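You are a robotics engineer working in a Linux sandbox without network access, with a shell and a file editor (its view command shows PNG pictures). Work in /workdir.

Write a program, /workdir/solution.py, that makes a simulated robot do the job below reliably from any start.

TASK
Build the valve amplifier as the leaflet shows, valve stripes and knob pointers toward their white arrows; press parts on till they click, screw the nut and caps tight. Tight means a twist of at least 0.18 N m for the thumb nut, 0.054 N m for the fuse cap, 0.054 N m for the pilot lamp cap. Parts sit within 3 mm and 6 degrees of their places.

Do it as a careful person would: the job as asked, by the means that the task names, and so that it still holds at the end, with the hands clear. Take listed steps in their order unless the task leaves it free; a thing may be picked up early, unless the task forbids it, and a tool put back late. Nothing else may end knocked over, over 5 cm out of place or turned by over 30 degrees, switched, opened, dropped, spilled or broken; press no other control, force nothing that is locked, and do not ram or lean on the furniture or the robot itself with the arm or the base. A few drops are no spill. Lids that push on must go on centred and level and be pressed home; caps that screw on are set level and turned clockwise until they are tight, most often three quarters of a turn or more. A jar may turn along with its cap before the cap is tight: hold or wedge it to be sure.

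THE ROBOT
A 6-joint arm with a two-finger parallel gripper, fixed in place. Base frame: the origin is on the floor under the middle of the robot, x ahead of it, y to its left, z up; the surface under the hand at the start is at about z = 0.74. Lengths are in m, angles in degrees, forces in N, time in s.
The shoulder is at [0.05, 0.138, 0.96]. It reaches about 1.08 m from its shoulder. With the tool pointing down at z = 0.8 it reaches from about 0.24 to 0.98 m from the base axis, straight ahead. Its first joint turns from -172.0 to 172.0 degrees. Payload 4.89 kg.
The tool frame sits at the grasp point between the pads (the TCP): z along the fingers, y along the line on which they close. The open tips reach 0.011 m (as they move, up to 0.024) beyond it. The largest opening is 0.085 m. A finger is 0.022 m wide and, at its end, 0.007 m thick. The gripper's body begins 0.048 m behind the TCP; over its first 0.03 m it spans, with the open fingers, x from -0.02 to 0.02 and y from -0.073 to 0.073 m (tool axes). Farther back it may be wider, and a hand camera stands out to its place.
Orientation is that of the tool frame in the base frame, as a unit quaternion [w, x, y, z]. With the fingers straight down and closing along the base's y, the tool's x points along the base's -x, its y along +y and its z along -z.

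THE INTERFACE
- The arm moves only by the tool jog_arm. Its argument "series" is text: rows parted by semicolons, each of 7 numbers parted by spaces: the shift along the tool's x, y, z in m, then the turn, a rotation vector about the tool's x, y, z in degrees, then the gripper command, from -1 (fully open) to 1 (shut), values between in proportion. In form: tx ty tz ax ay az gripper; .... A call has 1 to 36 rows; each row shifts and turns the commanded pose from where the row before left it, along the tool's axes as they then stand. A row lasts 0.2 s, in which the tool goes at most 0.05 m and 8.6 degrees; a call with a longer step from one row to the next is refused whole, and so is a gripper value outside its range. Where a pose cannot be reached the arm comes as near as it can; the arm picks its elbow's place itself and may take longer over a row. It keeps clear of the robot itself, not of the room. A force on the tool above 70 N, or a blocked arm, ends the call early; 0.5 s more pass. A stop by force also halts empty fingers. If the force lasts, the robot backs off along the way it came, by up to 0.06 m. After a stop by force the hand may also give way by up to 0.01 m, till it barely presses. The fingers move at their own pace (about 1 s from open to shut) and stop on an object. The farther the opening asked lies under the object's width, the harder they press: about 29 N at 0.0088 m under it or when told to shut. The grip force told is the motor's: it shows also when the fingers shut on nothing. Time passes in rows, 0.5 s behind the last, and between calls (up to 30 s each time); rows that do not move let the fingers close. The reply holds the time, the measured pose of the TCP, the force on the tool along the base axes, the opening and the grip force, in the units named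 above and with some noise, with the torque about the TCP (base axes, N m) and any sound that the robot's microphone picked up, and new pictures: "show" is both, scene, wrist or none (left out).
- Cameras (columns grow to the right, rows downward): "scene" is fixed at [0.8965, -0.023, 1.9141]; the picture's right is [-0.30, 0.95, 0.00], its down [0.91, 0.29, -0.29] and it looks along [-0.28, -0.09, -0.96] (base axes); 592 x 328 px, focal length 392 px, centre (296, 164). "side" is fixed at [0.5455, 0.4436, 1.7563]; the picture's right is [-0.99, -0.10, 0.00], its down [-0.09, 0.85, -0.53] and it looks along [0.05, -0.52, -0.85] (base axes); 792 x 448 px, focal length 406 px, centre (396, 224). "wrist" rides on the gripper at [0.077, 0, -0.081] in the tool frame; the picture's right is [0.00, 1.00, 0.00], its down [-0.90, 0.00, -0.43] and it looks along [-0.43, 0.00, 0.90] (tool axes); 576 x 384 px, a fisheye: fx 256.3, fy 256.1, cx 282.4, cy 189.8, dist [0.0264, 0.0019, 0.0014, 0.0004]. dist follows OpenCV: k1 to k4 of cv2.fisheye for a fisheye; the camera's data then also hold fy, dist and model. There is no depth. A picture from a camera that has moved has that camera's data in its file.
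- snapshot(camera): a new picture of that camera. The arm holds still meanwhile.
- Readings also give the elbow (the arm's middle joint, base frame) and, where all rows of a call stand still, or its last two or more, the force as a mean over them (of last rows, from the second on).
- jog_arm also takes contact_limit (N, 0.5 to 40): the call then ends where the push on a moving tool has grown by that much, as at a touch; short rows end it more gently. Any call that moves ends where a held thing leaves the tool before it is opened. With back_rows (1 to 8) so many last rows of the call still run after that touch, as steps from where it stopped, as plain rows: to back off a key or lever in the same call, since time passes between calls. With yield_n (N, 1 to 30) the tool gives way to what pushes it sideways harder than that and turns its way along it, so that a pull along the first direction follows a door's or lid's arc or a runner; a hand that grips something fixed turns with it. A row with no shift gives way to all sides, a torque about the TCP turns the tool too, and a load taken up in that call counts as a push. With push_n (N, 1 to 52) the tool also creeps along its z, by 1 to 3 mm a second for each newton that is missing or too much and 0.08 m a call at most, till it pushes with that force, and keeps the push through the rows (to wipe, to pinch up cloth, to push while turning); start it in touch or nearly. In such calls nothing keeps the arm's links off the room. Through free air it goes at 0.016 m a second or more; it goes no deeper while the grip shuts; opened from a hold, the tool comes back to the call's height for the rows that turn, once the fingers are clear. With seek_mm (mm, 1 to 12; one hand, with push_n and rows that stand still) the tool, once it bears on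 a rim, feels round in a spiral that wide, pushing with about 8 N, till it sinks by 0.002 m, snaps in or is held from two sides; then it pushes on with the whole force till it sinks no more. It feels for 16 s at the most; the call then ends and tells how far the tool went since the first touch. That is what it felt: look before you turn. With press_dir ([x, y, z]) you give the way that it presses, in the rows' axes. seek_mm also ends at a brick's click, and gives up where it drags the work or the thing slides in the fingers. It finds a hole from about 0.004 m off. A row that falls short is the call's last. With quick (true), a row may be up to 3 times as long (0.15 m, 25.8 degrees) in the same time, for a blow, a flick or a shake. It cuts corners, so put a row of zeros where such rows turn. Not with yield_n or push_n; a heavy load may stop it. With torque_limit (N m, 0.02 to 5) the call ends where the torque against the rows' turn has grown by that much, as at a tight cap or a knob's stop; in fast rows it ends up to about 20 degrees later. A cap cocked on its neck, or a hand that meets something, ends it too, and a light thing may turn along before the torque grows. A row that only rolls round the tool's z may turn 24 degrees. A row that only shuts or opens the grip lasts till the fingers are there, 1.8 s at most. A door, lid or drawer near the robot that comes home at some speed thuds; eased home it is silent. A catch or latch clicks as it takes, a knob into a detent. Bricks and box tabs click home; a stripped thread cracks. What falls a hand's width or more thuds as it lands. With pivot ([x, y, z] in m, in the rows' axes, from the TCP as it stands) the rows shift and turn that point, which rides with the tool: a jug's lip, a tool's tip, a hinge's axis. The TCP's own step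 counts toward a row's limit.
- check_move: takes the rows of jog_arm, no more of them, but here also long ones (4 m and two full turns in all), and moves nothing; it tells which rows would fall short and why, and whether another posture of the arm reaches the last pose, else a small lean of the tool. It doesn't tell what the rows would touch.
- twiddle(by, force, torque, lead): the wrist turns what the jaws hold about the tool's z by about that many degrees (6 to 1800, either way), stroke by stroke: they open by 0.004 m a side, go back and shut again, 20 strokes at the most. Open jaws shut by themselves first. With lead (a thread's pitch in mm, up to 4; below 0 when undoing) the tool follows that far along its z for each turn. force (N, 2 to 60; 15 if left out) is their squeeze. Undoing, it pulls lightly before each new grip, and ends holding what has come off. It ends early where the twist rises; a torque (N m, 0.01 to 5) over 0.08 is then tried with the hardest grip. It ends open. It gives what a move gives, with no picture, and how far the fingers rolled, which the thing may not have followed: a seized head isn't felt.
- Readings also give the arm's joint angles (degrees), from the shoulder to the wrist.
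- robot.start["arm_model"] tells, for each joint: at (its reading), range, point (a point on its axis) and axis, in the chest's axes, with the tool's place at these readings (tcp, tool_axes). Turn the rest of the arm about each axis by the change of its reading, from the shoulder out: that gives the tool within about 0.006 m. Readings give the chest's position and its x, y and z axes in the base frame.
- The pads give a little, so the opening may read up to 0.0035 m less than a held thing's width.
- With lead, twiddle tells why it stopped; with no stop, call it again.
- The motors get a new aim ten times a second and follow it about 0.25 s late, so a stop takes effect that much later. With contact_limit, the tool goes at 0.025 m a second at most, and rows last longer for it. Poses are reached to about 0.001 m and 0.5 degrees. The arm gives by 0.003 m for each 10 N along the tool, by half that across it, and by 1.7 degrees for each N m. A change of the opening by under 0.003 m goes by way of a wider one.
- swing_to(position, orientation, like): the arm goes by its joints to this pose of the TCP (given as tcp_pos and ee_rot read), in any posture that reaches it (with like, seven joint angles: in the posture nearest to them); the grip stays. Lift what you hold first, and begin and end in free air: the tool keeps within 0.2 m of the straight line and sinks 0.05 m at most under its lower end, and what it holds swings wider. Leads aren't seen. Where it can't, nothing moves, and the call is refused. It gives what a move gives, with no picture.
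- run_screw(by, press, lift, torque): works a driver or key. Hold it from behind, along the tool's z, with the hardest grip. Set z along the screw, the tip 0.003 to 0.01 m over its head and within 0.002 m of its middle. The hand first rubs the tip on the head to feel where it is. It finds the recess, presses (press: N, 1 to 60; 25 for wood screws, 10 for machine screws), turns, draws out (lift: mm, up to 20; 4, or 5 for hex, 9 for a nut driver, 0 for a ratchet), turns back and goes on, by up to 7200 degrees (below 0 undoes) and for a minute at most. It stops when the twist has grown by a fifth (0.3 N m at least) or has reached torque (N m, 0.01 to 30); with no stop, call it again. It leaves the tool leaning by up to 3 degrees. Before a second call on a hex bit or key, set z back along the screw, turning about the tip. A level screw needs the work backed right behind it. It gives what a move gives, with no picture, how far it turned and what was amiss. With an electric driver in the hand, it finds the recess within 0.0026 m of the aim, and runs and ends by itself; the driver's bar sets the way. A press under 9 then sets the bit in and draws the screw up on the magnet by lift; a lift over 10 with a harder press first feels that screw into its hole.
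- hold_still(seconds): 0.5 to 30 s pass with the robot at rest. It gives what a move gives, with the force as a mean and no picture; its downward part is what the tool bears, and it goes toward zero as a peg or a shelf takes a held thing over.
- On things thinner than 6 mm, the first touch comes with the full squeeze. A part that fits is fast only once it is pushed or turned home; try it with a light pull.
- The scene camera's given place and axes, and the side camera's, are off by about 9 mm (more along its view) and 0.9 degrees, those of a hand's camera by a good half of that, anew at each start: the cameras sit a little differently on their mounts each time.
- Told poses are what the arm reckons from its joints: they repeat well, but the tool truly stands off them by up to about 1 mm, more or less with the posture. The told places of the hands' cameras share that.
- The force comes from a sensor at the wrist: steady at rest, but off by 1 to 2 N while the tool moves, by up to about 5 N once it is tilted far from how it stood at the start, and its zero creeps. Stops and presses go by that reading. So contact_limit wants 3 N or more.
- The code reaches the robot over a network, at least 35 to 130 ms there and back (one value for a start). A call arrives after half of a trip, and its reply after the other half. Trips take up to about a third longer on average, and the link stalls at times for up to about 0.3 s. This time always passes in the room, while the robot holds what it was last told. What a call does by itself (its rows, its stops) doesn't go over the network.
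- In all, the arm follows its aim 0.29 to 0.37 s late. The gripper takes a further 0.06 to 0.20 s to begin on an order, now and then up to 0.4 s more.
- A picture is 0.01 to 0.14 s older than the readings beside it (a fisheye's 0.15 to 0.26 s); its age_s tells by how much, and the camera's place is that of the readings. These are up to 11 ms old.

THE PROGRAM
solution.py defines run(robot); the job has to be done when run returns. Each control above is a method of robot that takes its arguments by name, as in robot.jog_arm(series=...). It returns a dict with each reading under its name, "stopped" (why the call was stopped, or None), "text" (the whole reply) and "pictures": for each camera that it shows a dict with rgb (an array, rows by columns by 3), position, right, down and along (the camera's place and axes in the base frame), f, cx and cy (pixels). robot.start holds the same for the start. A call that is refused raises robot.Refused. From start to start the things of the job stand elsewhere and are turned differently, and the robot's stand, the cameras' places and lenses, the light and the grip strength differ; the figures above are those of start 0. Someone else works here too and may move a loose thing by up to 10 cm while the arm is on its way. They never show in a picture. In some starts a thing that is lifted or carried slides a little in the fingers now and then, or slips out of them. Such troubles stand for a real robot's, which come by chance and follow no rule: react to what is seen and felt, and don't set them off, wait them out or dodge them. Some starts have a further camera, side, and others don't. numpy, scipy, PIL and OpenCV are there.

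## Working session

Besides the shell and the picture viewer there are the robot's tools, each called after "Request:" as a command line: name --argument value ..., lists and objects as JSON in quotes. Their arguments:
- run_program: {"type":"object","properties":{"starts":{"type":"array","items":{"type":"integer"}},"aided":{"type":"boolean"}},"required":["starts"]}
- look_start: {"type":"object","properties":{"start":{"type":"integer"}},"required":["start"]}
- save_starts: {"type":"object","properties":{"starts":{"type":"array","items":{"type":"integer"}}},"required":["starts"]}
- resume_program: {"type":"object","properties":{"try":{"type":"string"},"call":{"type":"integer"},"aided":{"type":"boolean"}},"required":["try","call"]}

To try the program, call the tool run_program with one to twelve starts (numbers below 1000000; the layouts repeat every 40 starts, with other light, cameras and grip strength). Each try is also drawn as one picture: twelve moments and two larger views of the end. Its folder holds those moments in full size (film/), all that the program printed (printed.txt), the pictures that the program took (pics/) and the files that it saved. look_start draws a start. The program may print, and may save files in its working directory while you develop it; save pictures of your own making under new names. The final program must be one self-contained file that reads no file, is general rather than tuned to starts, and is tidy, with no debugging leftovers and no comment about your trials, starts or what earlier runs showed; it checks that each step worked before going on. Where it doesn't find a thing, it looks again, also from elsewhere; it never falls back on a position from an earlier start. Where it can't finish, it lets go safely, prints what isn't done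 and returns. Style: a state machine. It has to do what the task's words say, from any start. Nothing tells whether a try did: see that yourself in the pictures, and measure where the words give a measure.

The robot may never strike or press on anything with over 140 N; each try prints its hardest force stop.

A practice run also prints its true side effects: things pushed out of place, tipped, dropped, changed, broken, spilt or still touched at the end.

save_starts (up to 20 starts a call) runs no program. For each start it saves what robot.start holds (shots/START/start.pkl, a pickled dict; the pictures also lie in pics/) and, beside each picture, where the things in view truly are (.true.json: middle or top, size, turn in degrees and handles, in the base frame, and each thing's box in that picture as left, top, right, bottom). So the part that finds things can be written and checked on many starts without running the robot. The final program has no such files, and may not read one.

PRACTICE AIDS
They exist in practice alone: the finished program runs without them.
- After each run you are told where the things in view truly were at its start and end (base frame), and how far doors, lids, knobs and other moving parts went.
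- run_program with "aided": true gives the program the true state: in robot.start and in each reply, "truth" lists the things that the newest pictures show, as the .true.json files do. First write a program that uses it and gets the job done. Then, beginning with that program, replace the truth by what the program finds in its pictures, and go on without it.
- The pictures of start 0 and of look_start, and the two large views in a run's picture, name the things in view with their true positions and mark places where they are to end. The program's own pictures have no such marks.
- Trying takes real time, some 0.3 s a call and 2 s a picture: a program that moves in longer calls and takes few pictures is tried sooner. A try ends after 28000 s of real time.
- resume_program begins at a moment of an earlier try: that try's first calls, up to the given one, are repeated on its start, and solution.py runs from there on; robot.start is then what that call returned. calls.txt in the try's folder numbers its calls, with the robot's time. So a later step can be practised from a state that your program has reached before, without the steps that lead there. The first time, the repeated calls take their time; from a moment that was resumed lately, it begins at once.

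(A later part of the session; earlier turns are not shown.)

Request:
run_program --starts '[58,60,65,71,41,42,43,44]'

```text
start 58: the program ran to its end; ended at 1186 s after 422 calls; force stops 0; side effects: none; picture: runs/028_start58/film.png
truly, at the start (base frame, m): amplifier chassis middle [0.557, -0.128, 0.793], turned 164.0 degrees; ring transformer middle [0.869, -0.465, 0.755], turned 43.0 degrees; clamping washer middle [0.684, 0.206, 0.773], turned -90.0 degrees; fuse middle [0.684, 0.142, 0.768], turned -90.0 degrees; rectifier valve middle [0.684, 0.27, 0.802], turned -70.0 degrees; power valve middle [0.752, 0.206, 0.794], turned -105.0 degrees; power valve middle [0.752, 0.27, 0.794], turned -60.0 degrees; small valve middle [0.752, 0.078, 0.783], turned -115.0 degrees; small valve middle [0.684, 0.078, 0.783], turned -80.0 degrees; valve shield middle [0.78, -0.545, 0.772], turned -14.0 degrees; valve shield middle [0.564, -0.458, 0.772], turned -178.0 degrees; can capacitor middle [0.52, -0.545, 0.765], turned 144.0 degrees; can capacitor middle [0.726, -0.474, 0.765], turned 130.0 degrees; red knob middle [0.634, -0.302, 0.75], turned 118.0 degrees; cream knob middle [0.653, -0.417, 0.75], turned -81.0 degrees; cream knob middle [0.78, -0.249, 0.75], turned -104.0 degrees
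truly, at the end (base frame, m): amplifier chassis middle [0.557, -0.128, 0.793], turned 164.0 degrees; ring transformer middle [0.652, -0.215, 0.812], turned -17.0 degrees; clamping washer middle [0.652, -0.214, 0.828], turned -100.0 degrees; rectifier valve middle [0.573, -0.201, 0.84], turned 162.0 degrees; power valve middle [0.5, -0.18, 0.832], turned 164.0 degrees; power valve middle [0.428, -0.16, 0.832], turned 165.0 degrees; small valve middle [0.438, -0.092, 0.821], turned 164.0 degrees; small valve middle [0.503, -0.111, 0.821], turned 164.0 degrees; valve shield middle [0.438, -0.092, 0.829], turned -15.0 degrees; valve shield middle [0.503, -0.111, 0.829], turned -148.0 degrees; can capacitor middle [0.623, -0.142, 0.821], turned 144.0 degrees; can capacitor middle [0.565, -0.128, 0.821], turned 130.0 degrees; red knob middle [0.628, -0.077, 0.81], turned 164.0 degrees; cream knob middle [0.57, -0.061, 0.81], turned 164.0 degrees; cream knob middle [0.513, -0.045, 0.81], turned 165.0 degrees; black knob middle [0.455, -0.028, 0.81], turned 163.0 degrees
left 0 [] 0set_down; 6set_down

start 60: the program ran to its end; ended at 1162 s after 429 calls; force stops 0; side effects: none; picture: runs/028_start60/film.png
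truly, at the start (base frame, m): amplifier chassis middle [0.725, -0.009, 0.793], turned -178.0 degrees; ring transformer middle [0.635, -0.174, 0.755], turned -179.0 degrees; clamping washer middle [0.703, 0.292, 0.773], turned -89.0 degrees; fuse middle [0.705, 0.228, 0.768], turned -89.0 degrees; rectifier valve middle [0.702, 0.356, 0.802], turned -69.0 degrees; power valve middle [0.771, 0.294, 0.794], turned -104.0 degrees; power valve middle [0.77, 0.358, 0.794], turned -59.0 degrees; small valve middle [0.775, 0.166, 0.783], turned -114.0 degrees; small valve middle [0.707, 0.164, 0.783], turned -79.0 degrees; valve shield middle [0.472, -0.37, 0.772], turned -36.0 degrees; valve shield middle [0.67, -0.264, 0.772], turned -78.0 degrees; can capacitor middle [0.828, -0.382, 0.765], turned 157.0 degrees; can capacitor middle [0.74, -0.57, 0.765], turned -140.0 degrees; red knob middle [0.761, -0.295, 0.75], turned 169.0 degrees; cream knob middle [0.635, -0.355, 0.75], turned -36.0 degrees; cream knob middle [0.868, -0.522, 0.75], turned -91.0 degrees
truly, at the end (base frame, m): amplifier chassis middle [0.725, -0.009, 0.793], turned -178.0 degrees; ring transformer middle [0.842, -0.062, 0.812], turned 121.0 degrees; clamping washer middle [0.842, -0.062, 0.828], turned -86.0 degrees; rectifier valve middle [0.762, -0.073, 0.84], turned -180.0 degrees; power valve middle [0.687, -0.076, 0.832], turned -179.0 degrees; power valve middle [0.612, -0.079, 0.832], turned -178.0 degrees; small valve middle [0.601, -0.011, 0.821], turned -177.0 degrees; small valve middle [0.669, -0.009, 0.821], turned -178.0 degrees; valve shield middle [0.669, -0.009, 0.829], turned -6.0 degrees; valve shield middle [0.601, -0.011, 0.829], turned -76.0 degrees; can capacitor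 middle [0.793, -0.002, 0.821], turned 157.0 degrees; can capacitor middle [0.733, -0.006, 0.821], turned -125.0 degrees; red knob middle [0.777, 0.061, 0.81], turned -178.0 degrees; cream knob middle [0.717, 0.059, 0.81], turned -177.0 degrees; cream knob middle [0.657, 0.057, 0.81], turned -178.0 degrees; black knob middle [0.597, 0.055, 0.81], turned -179.0 degrees
left 0 [] 9set_down; 10set_down; 12set_down

start 65: the program ran to its end; ended at 1191 s after 447 calls; force stops 0; side effects: none; picture: runs/028_start65/film.png
truly, at the start (base frame, m): amplifier chassis middle [0.665, -0.087, 0.793], turned -91.0 degrees; ring transformer middle [0.626, -0.469, 0.755], turned -56.0 degrees; clamping washer middle [0.7, 0.265, 0.773], turned -89.0 degrees; rectifier valve middle [0.699, 0.329, 0.802], turned -69.0 degrees; power valve middle [0.768, 0.267, 0.794], turned -104.0 degrees; power valve middle [0.767, 0.331, 0.794], turned -59.0 degrees; small valve middle [0.771, 0.139, 0.783], turned -114.0 degrees; small valve middle [0.703, 0.137, 0.783], turned -79.0 degrees; valve shield middle [0.823, -0.444, 0.772], turned 135.0 degrees; valve shield middle [0.837, -0.558, 0.772], turned -157.0 degrees; can capacitor middle [0.743, -0.313, 0.765], turned 118.0 degrees; can capacitor middle [0.661, -0.571, 0.765], turned -41.0 degrees; red knob middle [0.349, -0.257, 0.75], turned 106.0 degrees; cream knob middle [0.595, -0.369, 0.75], turned -94.0 degrees; cream knob middle [0.589, -0.567, 0.75], turned 159.0 degrees; black knob middle [0.439, -0.321, 0.75], turned -50.0 degrees
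truly, at the end (base frame, m): amplifier chassis middle [0.664, -0.087, 0.793], turned -91.0 degrees; ring transformer middle [0.724, 0.027, 0.812], turned -26.0 degrees; clamping washer middle [0.725, 0.027, 0.828], turned -106.0 degrees; rectifier valve middle [0.731, -0.054, 0.84], turned -91.0 degrees; power valve middle [0.729, -0.129, 0.832], turned -92.0 degrees; power valve middle [0.727, -0.204, 0.832], turned -91.0 degrees; small valve middle [0.659, -0.211, 0.821], turned -91.0 degrees; small valve middle [0.66, -0.143, 0.821], turned -91.0 degrees; valve shield middle [0.66, -0.143, 0.829], turned 144.0 degrees; valve shield middle [0.659, -0.211, 0.829], turned -157.0 degrees; can capacitor middle [0.661, -0.019, 0.821], turned 118.0 degrees; can capacitor middle [0.662, -0.079, 0.821], turned -41.0 degrees; red knob middle [0.597, -0.03, 0.81], turned -91.0 degrees; cream knob middle [0.596, -0.09, 0.81], turned -91.0 degrees; cream knob middle [0.594, -0.15, 0.81], turned -92.0 degrees; black knob middle [0.593, -0.21, 0.81], turned -91.0 degrees
left 0 [] 9set_down; 12pick:the fingers did not close on the capacitor; 12set_down; 13regrip*2; 13withdraw*2; 19set_down

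start 71: the program ran to its end; ended at 1143 s after 393 calls; force stops 0; side effects: none; picture: runs/028_start71/film.png
truly, at the start (base frame, m): amplifier chassis middle [0.562, -0.189, 0.793], turned 173.0 degrees; ring transformer middle [0.6, -0.507, 0.755], turned 165.0 degrees; clamping washer middle [0.468, 0.158, 0.773], turned -117.0 degrees; fuse middle [0.439, 0.101, 0.768], turned -117.0 degrees; rectifier valve middle [0.496, 0.216, 0.802], turned -97.0 degrees; power valve middle [0.528, 0.128, 0.794], turned -132.0 degrees; power valve middle [0.557, 0.185, 0.794], turned -87.0 degrees; small valve middle [0.471, 0.014, 0.783], turned -142.0 degrees; small valve middle [0.41, 0.044, 0.783], turned -107.0 degrees; valve shield middle [0.766, -0.662, 0.772], turned -158.0 degrees; valve shield middle [0.628, -0.361, 0.772], turned -172.0 degrees; can capacitor middle [0.326, -0.434, 0.765], turned -150.0 degrees; can capacitor middle [0.784, -0.461, 0.765], turned 117.0 degrees; red knob middle [0.43, -0.349, 0.75], turned 147.0 degrees; cream knob middle [0.445, -0.486, 0.75], turned -94.0 degrees; cream knob middle [0.536, -0.358, 0.75], turned 37.0 degrees
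truly, at the end (base frame, m): amplifier chassis middle [0.561, -0.188, 0.793], turned 173.0 degrees; ring transformer middle [0.669, -0.26, 0.812], turned 120.0 degrees; clamping washer middle [0.669, -0.26, 0.828], turned -180.0 degrees; rectifier valve middle [0.588, -0.258, 0.84], turned 172.0 degrees; power valve middle [0.514, -0.249, 0.832], turned 173.0 degrees; power valve middle [0.439, -0.24, 0.832], turned 173.0 degrees; small valve middle [0.439, -0.171, 0.821], turned 173.0 degrees; small valve middle [0.506, -0.18, 0.821], turned 173.0 degrees; valve shield middle [0.439, -0.171, 0.829], turned -173.0 degrees; valve shield middle [0.506, -0.18, 0.829], turned 157.0 degrees; can capacitor middle [0.629, -0.193, 0.821], turned -150.0 degrees; can capacitor middle [0.57, -0.187, 0.821], turned 102.0 degrees; red knob middle [0.624, -0.128, 0.81], turned 171.0 degrees; cream knob middle [0.505, -0.113, 0.81], turned 172.0 degrees; cream knob middle [0.565, -0.12, 0.81], turned 174.0 degrees; black knob middle [0.446, -0.106, 0.81], turned 173.0 degrees
left 0 [] 19search; 19set_down

start 41: the program ran to its end; ended at 1228 s after 426 calls; force stops 0; side effects: none; picture: runs/028_start41/film.png
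truly, at the start (base frame, m): amplifier chassis middle [0.721, 0.012, 0.793], turned 170.0 degrees; ring transformer middle [0.787, -0.233, 0.755], turned -99.0 degrees; clamping washer middle [0.665, 0.357, 0.773], turned -108.0 degrees; rectifier valve middle [0.685, 0.418, 0.802], turned -88.0 degrees; power valve middle [0.73, 0.336, 0.794], turned -123.0 degrees; power valve middle [0.749, 0.397, 0.794], turned -78.0 degrees; small valve middle [0.69, 0.215, 0.783], turned -133.0 degrees; small valve middle [0.625, 0.235, 0.783], turned -98.0 degrees; valve shield middle [0.956, -0.534, 0.772], turned -173.0 degrees; valve shield middle [0.66, -0.36, 0.772], turned 108.0 degrees; can capacitor middle [0.704, -0.451, 0.765], turned 61.0 degrees; can capacitor middle [0.757, -0.533, 0.765], turned 45.0 degrees; red knob middle [0.635, -0.205, 0.75], turned 62.0 degrees; cream knob middle [0.886, -0.177, 0.75], turned 104.0 degrees; cream knob middle [0.803, -0.33, 0.75], turned -19.0 degrees; black knob middle [0.709, -0.221, 0.75], turned -28.0 degrees
truly, at the end (base frame, m): amplifier chassis middle [0.72, 0.013, 0.793], turned 170.0 degrees; ring transformer middle [0.823, -0.065, 0.812], turned -142.0 degrees; clamping washer middle [0.823, -0.064, 0.828], turned -105.0 degrees; rectifier valve middle [0.743, -0.058, 0.84], turned 169.0 degrees; power valve middle [0.669, -0.045, 0.832], turned 169.0 degrees; power valve middle [0.595, -0.032, 0.832], turned 168.0 degrees; small valve middle [0.598, 0.037, 0.821], turned 170.0 degrees; small valve middle [0.665, 0.025, 0.821], turned 169.0 degrees; valve shield middle [0.598, 0.037, 0.829], turned -173.0 degrees; valve shield middle [0.665, 0.025, 0.829], turned 108.0 degrees; can capacitor middle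 [0.787, 0.005, 0.821], turned 46.0 degrees; can capacitor middle [0.728, 0.013, 0.821], turned 44.0 degrees; red knob middle [0.786, 0.07, 0.81], turned 171.0 degrees; cream knob middle [0.727, 0.081, 0.81], turned 169.0 degrees; cream knob middle [0.668, 0.091, 0.81], turned 170.0 degrees; black knob middle [0.609, 0.102, 0.81], turned 168.0 degrees
left 0 [] 0pick:the fingers did not close on the transformer; 5set_down; 12set_down; 19search; 19set_down

start 42: the program did not end by itself; ended at 68 s after 29 calls; force stops 0; side effects: none; picture: runs/028_start42/film.png
truly, at the start (base frame, m): amplifier chassis middle [0.711, -0.056, 0.793], turned -87.0 degrees; ring transformer middle [0.87, -0.381, 0.755], turned 174.0 degrees; clamping washer middle [0.727, 0.28, 0.773], turned -80.0 degrees; rectifier valve middle [0.715, 0.343, 0.802], turned -60.0 degrees; power valve middle [0.794, 0.292, 0.794], turned -95.0 degrees; power valve middle [0.782, 0.355, 0.794], turned -50.0 degrees; small valve middle [0.817, 0.166, 0.783], turned -105.0 degrees; small valve middle [0.75, 0.154, 0.783], turned -70.0 degrees; valve shield middle [0.852, -0.554, 0.772], turned -157.0 degrees; valve shield middle [0.814, -0.293, 0.772], turned 151.0 degrees; can capacitor middle [0.486, -0.53, 0.765], turned 80.0 degrees; can capacitor middle [0.632, -0.583, 0.765], turned 132.0 degrees; red knob middle [0.739, -0.428, 0.75], turned -141.0 degrees; cream knob middle [0.485, -0.219, 0.75], turned 121.0 degrees; cream knob middle [0.622, -0.344, 0.75], turned -132.0 degrees; black knob middle [0.551, -0.337, 0.75], turned 128.0 degrees
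truly, at the end (base frame, m): amplifier chassis middle [0.711, -0.056, 0.793], turned -87.0 degrees; ring transformer middle [0.87, -0.381, 0.755], turned 174.0 degrees; clamping washer middle [0.727, 0.28, 0.773], turned -80.0 degrees; rectifier valve middle [0.715, 0.343, 0.802], turned -60.0 degrees; power valve middle [0.794, 0.292, 0.794], turned -95.0 degrees; power valve middle [0.782, 0.355, 0.794], turned -50.0 degrees; small valve middle [0.817, 0.166, 0.783], turned -105.0 degrees; small valve middle [0.75, 0.154, 0.783], turned -70.0 degrees; valve shield middle [0.852, -0.554, 0.772], turned -157.0 degrees; valve shield middle [0.814, -0.293, 0.772], turned 151.0 degrees; can capacitor middle [0.486, -0.53, 0.765], turned 80.0 degrees; can capacitor middle [0.632, -0.583, 0.765], turned 132.0 degrees; red knob middle [0.739, -0.428, 0.75], turned -141.0 degrees; cream knob middle [0.485, -0.219, 0.75], turned 121.0 degrees; cream knob middle [0.622, -0.344, 0.75], turned -132.0 degrees; black knob middle [0.551, -0.337, 0.75], turned 128.0 degrees

start 43: the program ran to its end; ended at 1166 s after 418 calls; force stops 0; side effects: none; picture: runs/028_start43/film.png
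truly, at the start (base frame, m): amplifier chassis middle [0.665, -0.164, 0.793], turned -91.0 degrees; ring transformer middle [0.768, -0.476, 0.755], turned 86.0 degrees; clamping washer middle [0.55, 0.175, 0.773], turned -72.0 degrees; fuse middle [0.571, 0.114, 0.768], turned -72.0 degrees; rectifier valve middle [0.53, 0.235, 0.802], turned -52.0 degrees; power valve middle [0.615, 0.196, 0.794], turned -87.0 degrees; power valve middle [0.595, 0.257, 0.794], turned -42.0 degrees; small valve middle [0.655, 0.075, 0.783], turned -97.0 degrees; small valve middle [0.591, 0.053, 0.783], turned -62.0 degrees; valve shield middle [0.485, -0.456, 0.772], turned 33.0 degrees; valve shield middle [0.718, -0.576, 0.772], turned 92.0 degrees; can capacitor middle [0.718, -0.394, 0.765], turned -173.0 degrees; can capacitor middle [0.604, -0.412, 0.765], turned 90.0 degrees; red knob middle [0.583, -0.595, 0.75], turned -28.0 degrees; cream knob middle [0.465, -0.676, 0.75], turned -7.0 degrees; cream knob middle [0.493, -0.369, 0.75], turned -83.0 degrees
truly, at the end (base frame, m): amplifier chassis middle [0.665, -0.164, 0.793], turned -90.0 degrees; ring transformer middle [0.724, -0.05, 0.812], turned -19.0 degrees; clamping washer middle [0.724, -0.05, 0.828], turned -59.0 degrees; fuse middle [0.652, -0.034, 0.814], turned -86.0 degrees; rectifier valve middle [0.731, -0.13, 0.84], turned -92.0 degrees; power valve middle [0.73, -0.205, 0.832], turned -90.0 degrees; power valve middle [0.73, -0.28, 0.832], turned -90.0 degrees; small valve middle [0.662, -0.288, 0.821], turned -90.0 degrees; small valve middle [0.662, -0.22, 0.821], turned -90.0 degrees; valve shield middle [0.662, -0.22, 0.829], turned 62.0 degrees; valve shield middle [0.662, -0.288, 0.829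], turned 92.0 degrees; can capacitor middle [0.663, -0.156, 0.821], turned 172.0 degrees; can capacitor middle [0.661, -0.096, 0.821], turned -135.0 degrees; red knob middle [0.597, -0.109, 0.81], turned -90.0 degrees; cream knob middle [0.596, -0.229, 0.81], turned -90.0 degrees; cream knob middle [0.597, -0.169, 0.81], turned -90.0 degrees
left 0 [] 2pick:the fingers did not close on the thumb nut; 9set_down

start 44: the program ran to its end; ended at 1381 s after 494 calls; force stops 0; side effects: none; picture: runs/028_start44/film.png
truly, at the start (base frame, m): amplifier chassis middle [0.57, -0.395, 0.793], turned -138.0 degrees; ring transformer middle [0.321, -0.255, 0.755], turned 88.0 degrees; clamping washer middle [0.688, -0.002, 0.773], turned -120.0 degrees; rectifier valve middle [0.72, 0.054, 0.802], turned -100.0 degrees; power valve middle [0.747, -0.036, 0.794], turned -135.0 degrees; power valve middle [0.779, 0.02, 0.794], turned -90.0 degrees; small valve middle [0.684, -0.147, 0.783], turned -145.0 degrees; small valve middle [0.625, -0.113, 0.783], turned -110.0 degrees; valve shield middle [0.356, -0.566, 0.772], turned 43.0 degrees; valve shield middle [0.231, -0.574, 0.772], turned 104.0 degrees; can capacitor middle [0.476, -0.612, 0.765], turned -104.0 degrees; can capacitor middle [0.265, -0.381, 0.765], turned 5.0 degrees; red knob middle [0.278, -0.463, 0.75], turned 59.0 degrees; cream knob middle [0.447, -0.73, 0.75], turned -85.0 degrees; cream knob middle [0.372, -0.796, 0.75], turned 4.0 degrees; black knob middle [0.427, -0.534, 0.75], turned -71.0 degrees
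truly, at the end (base frame, m): amplifier chassis middle [0.57, -0.395, 0.793], turned -138.0 degrees; ring transformer middle [0.694, -0.361, 0.812], turned 88.0 degrees; clamping washer middle [0.694, -0.361, 0.828], turned -154.0 degrees; rectifier valve middle [0.64, -0.421, 0.84], turned -139.0 degrees; power valve middle [0.584, -0.47, 0.832], turned -137.0 degrees; power valve middle [0.528, -0.52, 0.832], turned -138.0 degrees; small valve middle [0.476, -0.476, 0.821], turned -138.0 degrees; small valve middle [0.527, -0.43, 0.821], turned -138.0 degrees; valve shield middle [0.476, -0.476, 0.829], turned 43.0 degrees; valve shield middle [0.527, -0.43, 0.829], turned 133.0 degrees; can capacitor middle [0.574, -0.388, 0.821], turned -105.0 degrees; can capacitor middle [0.618, -0.346, 0.821], turned 154.0 degrees; red knob middle [0.565, -0.307, 0.81], turned -138.0 degrees; cream knob middle [0.521, -0.347, 0.81], turned -138.0 degrees; cream knob middle [0.476, -0.387, 0.81], turned -138.0 degrees; black knob middle [0.431, -0.427, 0.81], turned -140.0 degrees
left 0 [] 12set_down; 17aim:the small valve does not show well in the fingers*4; 17set_down*6
```

```bash
cd /workdir && ls runs/028_start42; cat runs/028_start42/printed.txt | tail -30; tail -5 runs/028_start42/trace.txt; tail -5 runs/028_start42/calls.txt; free -m; dmesg 2>/dev/null | tail -5
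```

```text
calls.txt
film
film.png
pics
printed.txt
solution.py
trace.txt
0 transformer survey #0 t0 r0 at[0.516 0.320 1.069] y0 l0 w85.1
0 transformer calibrate #13 t23 r29 at[0.457 0.203 1.150] y24 l0 w85.1
25 57.9 s jog_arm
26 61.7 s jog_arm
27 62.8 s jog_arm
28 66.6 s jog_arm
29 67.7 s jog_arm
               total        used        free      shared  buff/cache   available
Mem:            3984         337        3633          13         243        3647
Swap:              0           0           0
```

```bash
cd /workdir && cat src/a_base.py src/b_things.py src/c_view.py
```

```text
"""Builds the valve amplifier: a state machine over the steps of the leaflet.

Every part is found in the pictures of the hand camera, gripped from above, measured
again in the fingers, and fitted under force control. Lengths are in metres and angles
in degrees, except where a table says millimetres.
"""
import copy
import itertools
from collections import Counter
from dataclasses import dataclass, field, replace
from functools import cached_property, lru_cache

import cv2
import numpy as np
from scipy import ndimage
from scipy.interpolate import RegularGridInterpolator
from scipy.optimize import least_squares
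from scipy.spatial.transform import Rotation

MM = 0.001
UP = np.array([0.0, 0.0, 1.0])
TABLE = 0.74


# ---------------------------------------------------------------- geometry

def wrap(angle):
    return (angle + 180.0) % 360.0 - 180.0


def heading(vector):
    return float(np.degrees(np.arctan2(vector[1], vector[0])))


def along(angle):
    """Level unit vector (or vectors) with this heading."""
    a = np.radians(angle)
    return np.stack([np.cos(a), np.sin(a), np.zeros_like(a)], -1)


def unit(vectors):
    return vectors / np.maximum(np.linalg.norm(vectors, axis=-1, keepdims=True), 1e-12)


def spacing(a, b):
    """Level distance between points."""
    return np.linalg.norm(np.asarray(a)[..., :2] - np.asarray(b)[..., :2], axis=-1)


def turn_z(angle):
    return np.array([along(angle), along(angle + 90.0), UP]).T


def ramp(value, zero, one):
    return np.clip((value - zero) / (one - zero), 0, 1)


def grid(*ranges):
    """All combinations of the values given, one to a row."""
    return np.stack(np.meshgrid(*ranges, indexing="ij"), -1).reshape(-1, len(ranges))


def steps(half, step):
    """Values from -half to half."""
    return np.arange(-round(half / step), round(half / step) + 1) * step


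@dataclass(frozen=True)
class Pose:
    """A place, and turns about the vertical (yaw), then the turned x axis (roll), then the turned y axis (lean)."""
    at: np.ndarray
    yaw: float = 0.0
    lean: float = 0.0
    roll: float = 0.0

    @property
    def angles(self):
        return np.array([self.yaw, self.lean, self.roll])

    @cached_property
    def axes(self):
        return Rotation.from_euler("ZXY", [self.yaw, self.roll, self.lean], degrees=True).as_matrix()

    @property
    def tool_axes(self):
        """The axes of a tool in this pose: it points down, its camera toward -x."""
        return self.axes * [-1, 1, -1]

    def to_world(self, points):
        return self.at + np.asarray(points) @ self.axes.T

    def to_local(self, points):
        return (np.asarray(points) - self.at) @ self.axes

    def shifted(self, shift):
        return replace(self, at=self.at + shift)

    def raised(self, height):
        return self.shifted(UP * height)

    def at_height(self, z):
        return self.raised(z - self.at[2])


class Trouble(Exception):
    """A step did not go as it should."""


# ---------------------------------------------------------------- the kit (millimetres)

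@dataclass(frozen=True)
class Kind:
    """A sort of part. Its shape is a stack of convex pieces, each a list of (radius, height)."""
    name: str
    colour: str
    band: tuple           # a radius, and the heights between which it has that colour
    outline: tuple        # the pieces that show clearly from above
    width: float          # between the pads
    tips: float           # height of the finger tips above the foot, when gripped
    mark: str = ""        # what shows its direction: a pointer or a stripe
    underside: tuple = ()  # the pieces that show once it has fallen over
    tilts: tuple = ()     # the leans at which it may then lie
    bulge: tuple = ()     # (radius, top) of what the outline leaves out

    @cached_property
    def hull(self):
        """Radii and tops, in metres, of upright cylinders that together hold the part."""
        return np.array([np.vstack(self.outline).max(0), *self.bulge]) * MM

    @property
    def radius(self):
        return self.hull[:, 0].max()

    @property
    def height(self):
        return self.hull[:, 1].max()

    def resting(self, point, yaw, lean):
        """The pose of a part that rests on a floor, its middle over this point of it."""
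        radii, heights = np.vstack([*self.outline, *self.underside, (0, 0)]).T * MM
        axis = Pose(point, yaw, lean).axes[:, 2]
        lift = np.max(radii * np.hypot(*axis[:2]) - heights * axis[2])
        return Pose(point - self.height / 2 * axis * [1, 1, 0] + UP * lift, yaw, lean)


def rings(height, *radii):
    return tuple(((radius, height),) for radius in radii)


def drum(radius, foot, top, *circles):
    """A cylinder, with its top face and the circles on that."""
    return ((radius, foot), (radius, top)), *rings(top, radius, *circles)


def dome(radius, foot, top):
    return tuple((radius * np.cos(a), foot + (top - foot) * np.sin(a)) for a in np.radians([0, 20, 40, 60, 80]))


def knob(colour):
    skirt, body = ((13.5, 0.5), (13.5, 3)), ((11, 3.7), (11, 19), (9.7, 20))
    return Kind(f"{colour} knob", colour, (9.4, 0.5, 19.5), (skirt, body, *rings(20, 9.7)), 21.5, 6,
                "pointer", rings(0.5, 13.5, 3), (95, 180))


def valve(name, colour, base, crown, width, tips, tilt, bulge=()):
    pins, plate = ((9.5, 2), (9.5, base[0])), ((8, base[1]), (8, crown[1]))
    return Kind(f"{name} valve", colour, (14.5, *base), (*drum(16, *base), dome(*crown)), width, tips,
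                "stripe", (pins, *rings(base[0], 16), plate), (tilt,), bulge)


TRANSFORMER = Kind("transformer", "copper", (20, 2, 29), (((28.7, 4), (28.2, 28)), *rings(29.7, 3.3)), 58, 8)
WASHER = Kind("washer", "steel", (15, 2, 2), rings(2, 21, 2.8), 41.5, -4.5)
NUT = Kind("thumb nut", "brass", (8.2, 3.3, 14), drum(11.7, 3.3, 14, 2.7), 25, 3,
           underside=(((7, 0), (7, 3.3)), *rings(0, 7, 2.7)), tilts=(90, 180), bulge=((12.5, 14),))
BULB = Kind("bulb", "brass", (3, 0, 13), (((5.2, 14), *dome(5.2, 24.5, 28.5)),), 10.5, 19,
            underside=(((4, 0), (4, 14)),), tilts=(87,))
FUSE = Kind("fuse", "steel", (2, 0, 32), drum(3, 10, 32), 6.4, 24, underside=(((3, 0), (3, 32)),), tilts=(90,))
LAMP_CAP = Kind("lamp cap", "red", (9, 10, 28), (*rings(10, 13), ((12, 10), *dome(12, 16, 28))), 26, 3,
                underside=(((13, 0), (13, 10)), *rings(0, 13, 10)), tilts=(95, 115, 135, 155, 180))
FUSE_CAP = Kind("fuse cap", "black", (7.4, 0.4, 20.5), drum(10.5, 0.4, 20.5), 21, 6,
                underside=rings(0.4, 10.5, 7.5), tilts=(90, 180))
RED_KNOB, CREAM_KNOB, BLACK_KNOB = map(knob, ("red", "cream", "black"))
CAPACITOR = Kind("capacitor", "blue", (10.5, 0.7, 50), (((15, 0.7), (15, 49)), *rings(50, 11.7)), 30, 30,
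                 underside=rings(0.7, 15), tilts=(90, 180))
RECTIFIER = valve("rectifier", "black", (13.5, 34), (14.1, 98, 108.5), 41, 65, 85, ((20.5, 90),))
POWER_VALVE = valve("power", "brown", (14, 34.5), (14.5, 82, 93.5), 29.5, 61, 92)
SMALL_VALVE = valve("small", "red", (14.6, 30.5), (14, 61, 71.5), 28, 43, 93)
SHIELD = Kind("shield", "steel", (12, 0, 65), rings(65, 17.5, 7.8), 39.5, 40,
              underside=(((20, 0), (20, 63.5)), *rings(0, 20, 17)), tilts=(90, 180), bulge=((20, 65),))

LOOSE = (TRANSFORMER, NUT, LAMP_CAP, FUSE_CAP, RED_KNOB, CREAM_KNOB, BLACK_KNOB, CAPACITOR, SHIELD)
TWINS = ((LAMP_CAP, RED_KNOB), (FUSE_CAP, BLACK_KNOB))   # a cap and a knob that look alike
MARK_CONTRAST = 0.22

CHASSIS_HALF, CHASSIS_TOP = np.array([160, 100]) * MM, TABLE + 56 * MM
SOCKETS = [(-35, 66), (40, 66), (115, 66), (56, -2), (124, -2)]
SHAFTS = [(-55, -68), (5, -68), (65, -68), (125, -68)]
CUPS = [(-68, -4), (-8, -2)]
BOLT, LAMP_HOLDER, FUSE_HOLDER = (-115, 58), (-125, -70), (-130, -14)
ARROWS = np.array([(x, y - 25, 0) for x, y in SOCKETS] + [(x, y + 20, 0) for x, y in SHAFTS]) * MM

RACK_HALF, RACK_TOP = np.array([122, 60]) * MM, TABLE + 22 * MM
RACK_SLOTS = [(RECTIFIER, (-96, -34, -14.6)), (WASHER, (-32, -34, 10)), (FUSE, (32, -34, -10)),
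              (SMALL_VALVE, (96, -34, -14.6)), (POWER_VALVE, (-96, 34, -14.6)), (POWER_VALVE, (-32, 34, -14.6)),
              (BULB, (32, 34, -10)), (SMALL_VALVE, (96, 34, -14.6))]

LEAFLET_HALF, LEAFLET_DEPTH, LEAFLET_HEIGHT = 209 * MM, 150 * MM, 261 * MM


@dataclass(frozen=True)
class Step:
    """A step of the leaflet. Heights are those of the part's foot above the chassis's plate."""
    kind: Kind
    spot: tuple
    entry: float          # where the part first meets its fitting
    seat: float           # where it is home, or where its thread begins
    fastening: str = ""   # a click, a screw, or none
    facing: float = 0.0   # heading of its mark on the chassis
    pitch: float = 0.0
    travel: float = 0.0   # how far it screws down
    torque: float = 0.0   # what counts as tight, in N m


STEPS = [
    Step(TRANSFORMER, BOLT, 50, 1),
    Step(WASHER, BOLT, 50, 31),
    Step(NUT, BOLT, 50, 38, "screw", pitch=0.8, travel=5, torque=0.18),
    Step(BULB, LAMP_HOLDER, 13, 2, "click"),
    Step(FUSE, FUSE_HOLDER, 24, 2),
    Step(LAMP_CAP, LAMP_HOLDER, 30, 10, "screw", pitch=1.5, travel=3, torque=0.054),
    Step(FUSE_CAP, FUSE_HOLDER, 34, 19, "screw", pitch=1.5, travel=3, torque=0.054),
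    *(Step(kind, spot, 16, 4, "click", 90) for kind, spot in zip((RED_KNOB, CREAM_KNOB, CREAM_KNOB, BLACK_KNOB), SHAFTS)),
    *(Step(CAPACITOR, spot, 12, 0, "click") for spot in CUPS),
    *(Step(kind, spot, 4, -10.6, "click", -90)
      for kind, spot in zip((RECTIFIER, POWER_VALVE, POWER_VALVE, SMALL_VALVE, SMALL_VALVE), SOCKETS)),
    *(Step(SHIELD, spot, 62, 0.5, "click") for spot in SOCKETS[3:]),
]


# ---------------------------------------------------------------- pictures

def sample(image, pixels, smooth=cv2.INTER_LINEAR):
    """The image's values at any array of pixel places; zero outside."""
    flat = pixels.reshape(-1, 2).astype(np.float32)
    padded = np.resize(flat, (-(-len(flat) // 1024), 1024, 2))
    values = cv2.remap(image, padded, None, smooth)
    return values.reshape(padded.shape[0] * 1024, -1)[:len(flat)].reshape(pixels.shape[:-1] + image.shape[2:])


def blur(image, sigma):
    return cv2.GaussianBlur(image.astype(np.float32), (0, 0), sigma)


@dataclass
class Camera:
    """What is learnt about the hand camera: the error of its mount, and the mat's tint in it."""
    mount: np.ndarray = field(default_factory=lambda: np.zeros(6))
    mat: np.ndarray = None
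    doubt: int = 14


class View:
    """A picture of the hand camera, taken with the tool at `tool`."""

    def __init__(self, picture, camera, tool, opening):
        self.camera, self.tool, self.opening = camera, tool, opening
        self.rgb = picture["rgb"]
        self.focal = np.array([picture["f"], picture.get("fy", picture["f"])])
        self.centre = np.array([picture["cx"], picture["cy"]])
        self.dist = picture["dist"]
        self.told_at = np.array(picture["position"])
        self.told_axes = Rotation.from_matrix(np.array([picture[k] for k in ("right", "down", "along")]).T).as_matrix()

    @property
    def at(self):
        return self.told_at + self.told_axes @ self.camera.mount[:3]

    def project(self, points):
        axes = self.told_axes @ Rotation.from_rotvec(self.camera.mount[3:]).as_matrix()
        local = (points - self.at) @ axes
        radial = np.maximum(np.hypot(local[..., 0], local[..., 1]), 1e-9)
        angle = np.arctan2(radial, local[..., 2])
        a2, k = angle * angle, [float(value) for value in self.dist]
        bent = angle * (1 + a2 * (k[0] + a2 * (k[1] + a2 * (k[2] + a2 * k[3]))))
        return self.centre + self.focal * local[..., :2] * (bent / radial)[..., None]

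    def scale(self, point):
        """Pixels to the metre at this point."""
        return self.focal[0] / np.linalg.norm(point - self.at)

    @cached_property
    def clear(self):
        """One where neither the hand nor the rim of the lens is in the way."""
        rows, columns = np.indices(self.rgb.shape[:2])
        mask = (np.hypot(columns - self.centre[0], rows - self.centre[1]) < 0.47 * self.rgb.shape[1]).astype(np.uint8)
        for low, high in finger_boxes(self.opening) + [PALM_BOX]:
            corners = self.project(self.tool.to_world(grid(*np.c_[low, high])))
            hull = cv2.convexHull(corners.astype(np.int32))
            cv2.fillConvexPoly(mask, hull, 0)
            cv2.polylines(mask, [hull], True, 0, 2 * self.camera.doubt)
        return mask.astype(np.float32)

    def shows(self, points):
        return sample(self.clear, self.project(points)) > 0.99

    @cached_property
    def tints(self):
        """Logarithms of red over green, of blue over green, and of green."""
        red, green, blue = np.moveaxis(np.log(blur(self.rgb, 0.7) + 8), 2, 0)
        return np.dstack([red - green, blue - green, green])

    @cached_property
    def colours(self):
        """For each colour of the scene, how well each pixel fits it."""
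        u, v = np.moveaxis(self.tints[..., :2] - self.camera.mat, 2, 0)
        mat = ramp(np.hypot(u, v), 0.045, 0.02)
        light = self.tints[..., 2]
        weight = mat * self.clear + 1e-3
        light = light - blur(light * weight, 12) / blur(weight, 12)
        neutral = ramp(np.hypot(u - 0.02, v - 0.05), 0.11, 0.07)
        white = neutral * ramp(self.tints[..., 2] - np.average(self.tints[..., 2], weights=weight), 0.1, 0.35)
        colours = {
            "mat": mat,
            "teal": ramp(np.hypot(u + 0.17, v - 0.14), 0.11, 0.06),
            "wood": ramp(np.hypot(2 * (u - 0.31), v + 0.53), 0.3, 0.18),
            "blue": ramp(v, 0.2, 0.4),
            "red": ramp(u, 0.15, 0.35) * ramp(v / np.maximum(u, 0.1), -0.45, -0.25),
            "copper": ramp(u, 0.38, 0.48) * ramp(v, -0.15, -0.3),
            "brown": ramp(u, 0.15, 0.3) * ramp(np.abs(v / np.maximum(u, 0.1) + 0.66), 0.4, 0.2),
            "brass": ramp(v, -0.2, -0.35) * ramp(u / np.maximum(-v, 0.1), 0.65, 0.45),
            "cream": ramp(np.hypot(u - 0.07, v + 0.13), 0.11, 0.06),
            "dark": ramp(light, -0.25, -0.55),
            "black": neutral * ramp(light, -0.25, -0.55),
            "steel": neutral * ramp(0.5 * u + v + 0.06 * np.abs(light), 0.015, 0.045),
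            "hollow": ramp(np.hypot(u, v), 0.2, 0.12) * ramp(blur(light, 5) - light, 0.03, 0.25),
            "print": ramp(blur(white * np.abs(light - blur(light, 2)), 5), 0.005, 0.02) * (1 - mat),
        }
        return {name: image.astype(np.float32) for name, image in colours.items()}

    @cached_property
    def edges(self):
        """The structure tensor, scaled so that faint edges count nearly as much as strong ones."""
        image = blur(self.rgb, 0.7)
        gx, gy = (cv2.Sobel(image, cv2.CV_32F, *order, scale=1 / 8) for order in ((1, 0), (0, 1)))
        tensor = np.dstack([(gx * gx).sum(2), (gx * gy).sum(2), (gy * gy).sum(2)])
        strongest = blur(cv2.dilate(tensor[..., 0] + tensor[..., 2], np.ones((5, 5))), 1.0)
        return tensor / (strongest + 60)[..., None]

    def edge_strength(self, points, normals):
        """From 0 to 1: how much of an edge with these normals lies at the points."""
        xx, xy, yy = np.moveaxis(sample(self.edges, self.project(points), cv2.INTER_CUBIC), -1, 0)
        nx, ny = normals.T
        across = xx * nx * nx + 2 * xy * nx * ny + yy * ny * ny
        return np.sqrt(np.maximum(3 * across - 2 * (xx + yy), 0))


def mat_tint(view):
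    """The commonest tint on the table in front of the robot."""
    polar = grid(np.arange(0.4, 0.85, 0.01), np.arange(-45.0, 25.0))
    points = along(polar[:, 1]) * polar[:, :1] + TABLE * UP
    tints = sample(view.tints, view.project(points[view.shows(points)]))[:, :2]
    counts = (np.linalg.norm(tints[::10, None] - tints, axis=2) < 0.02).sum(1)
    return np.median(tints[np.linalg.norm(tints - tints[::10][counts.argmax()], axis=1) < 0.04], axis=0)
```

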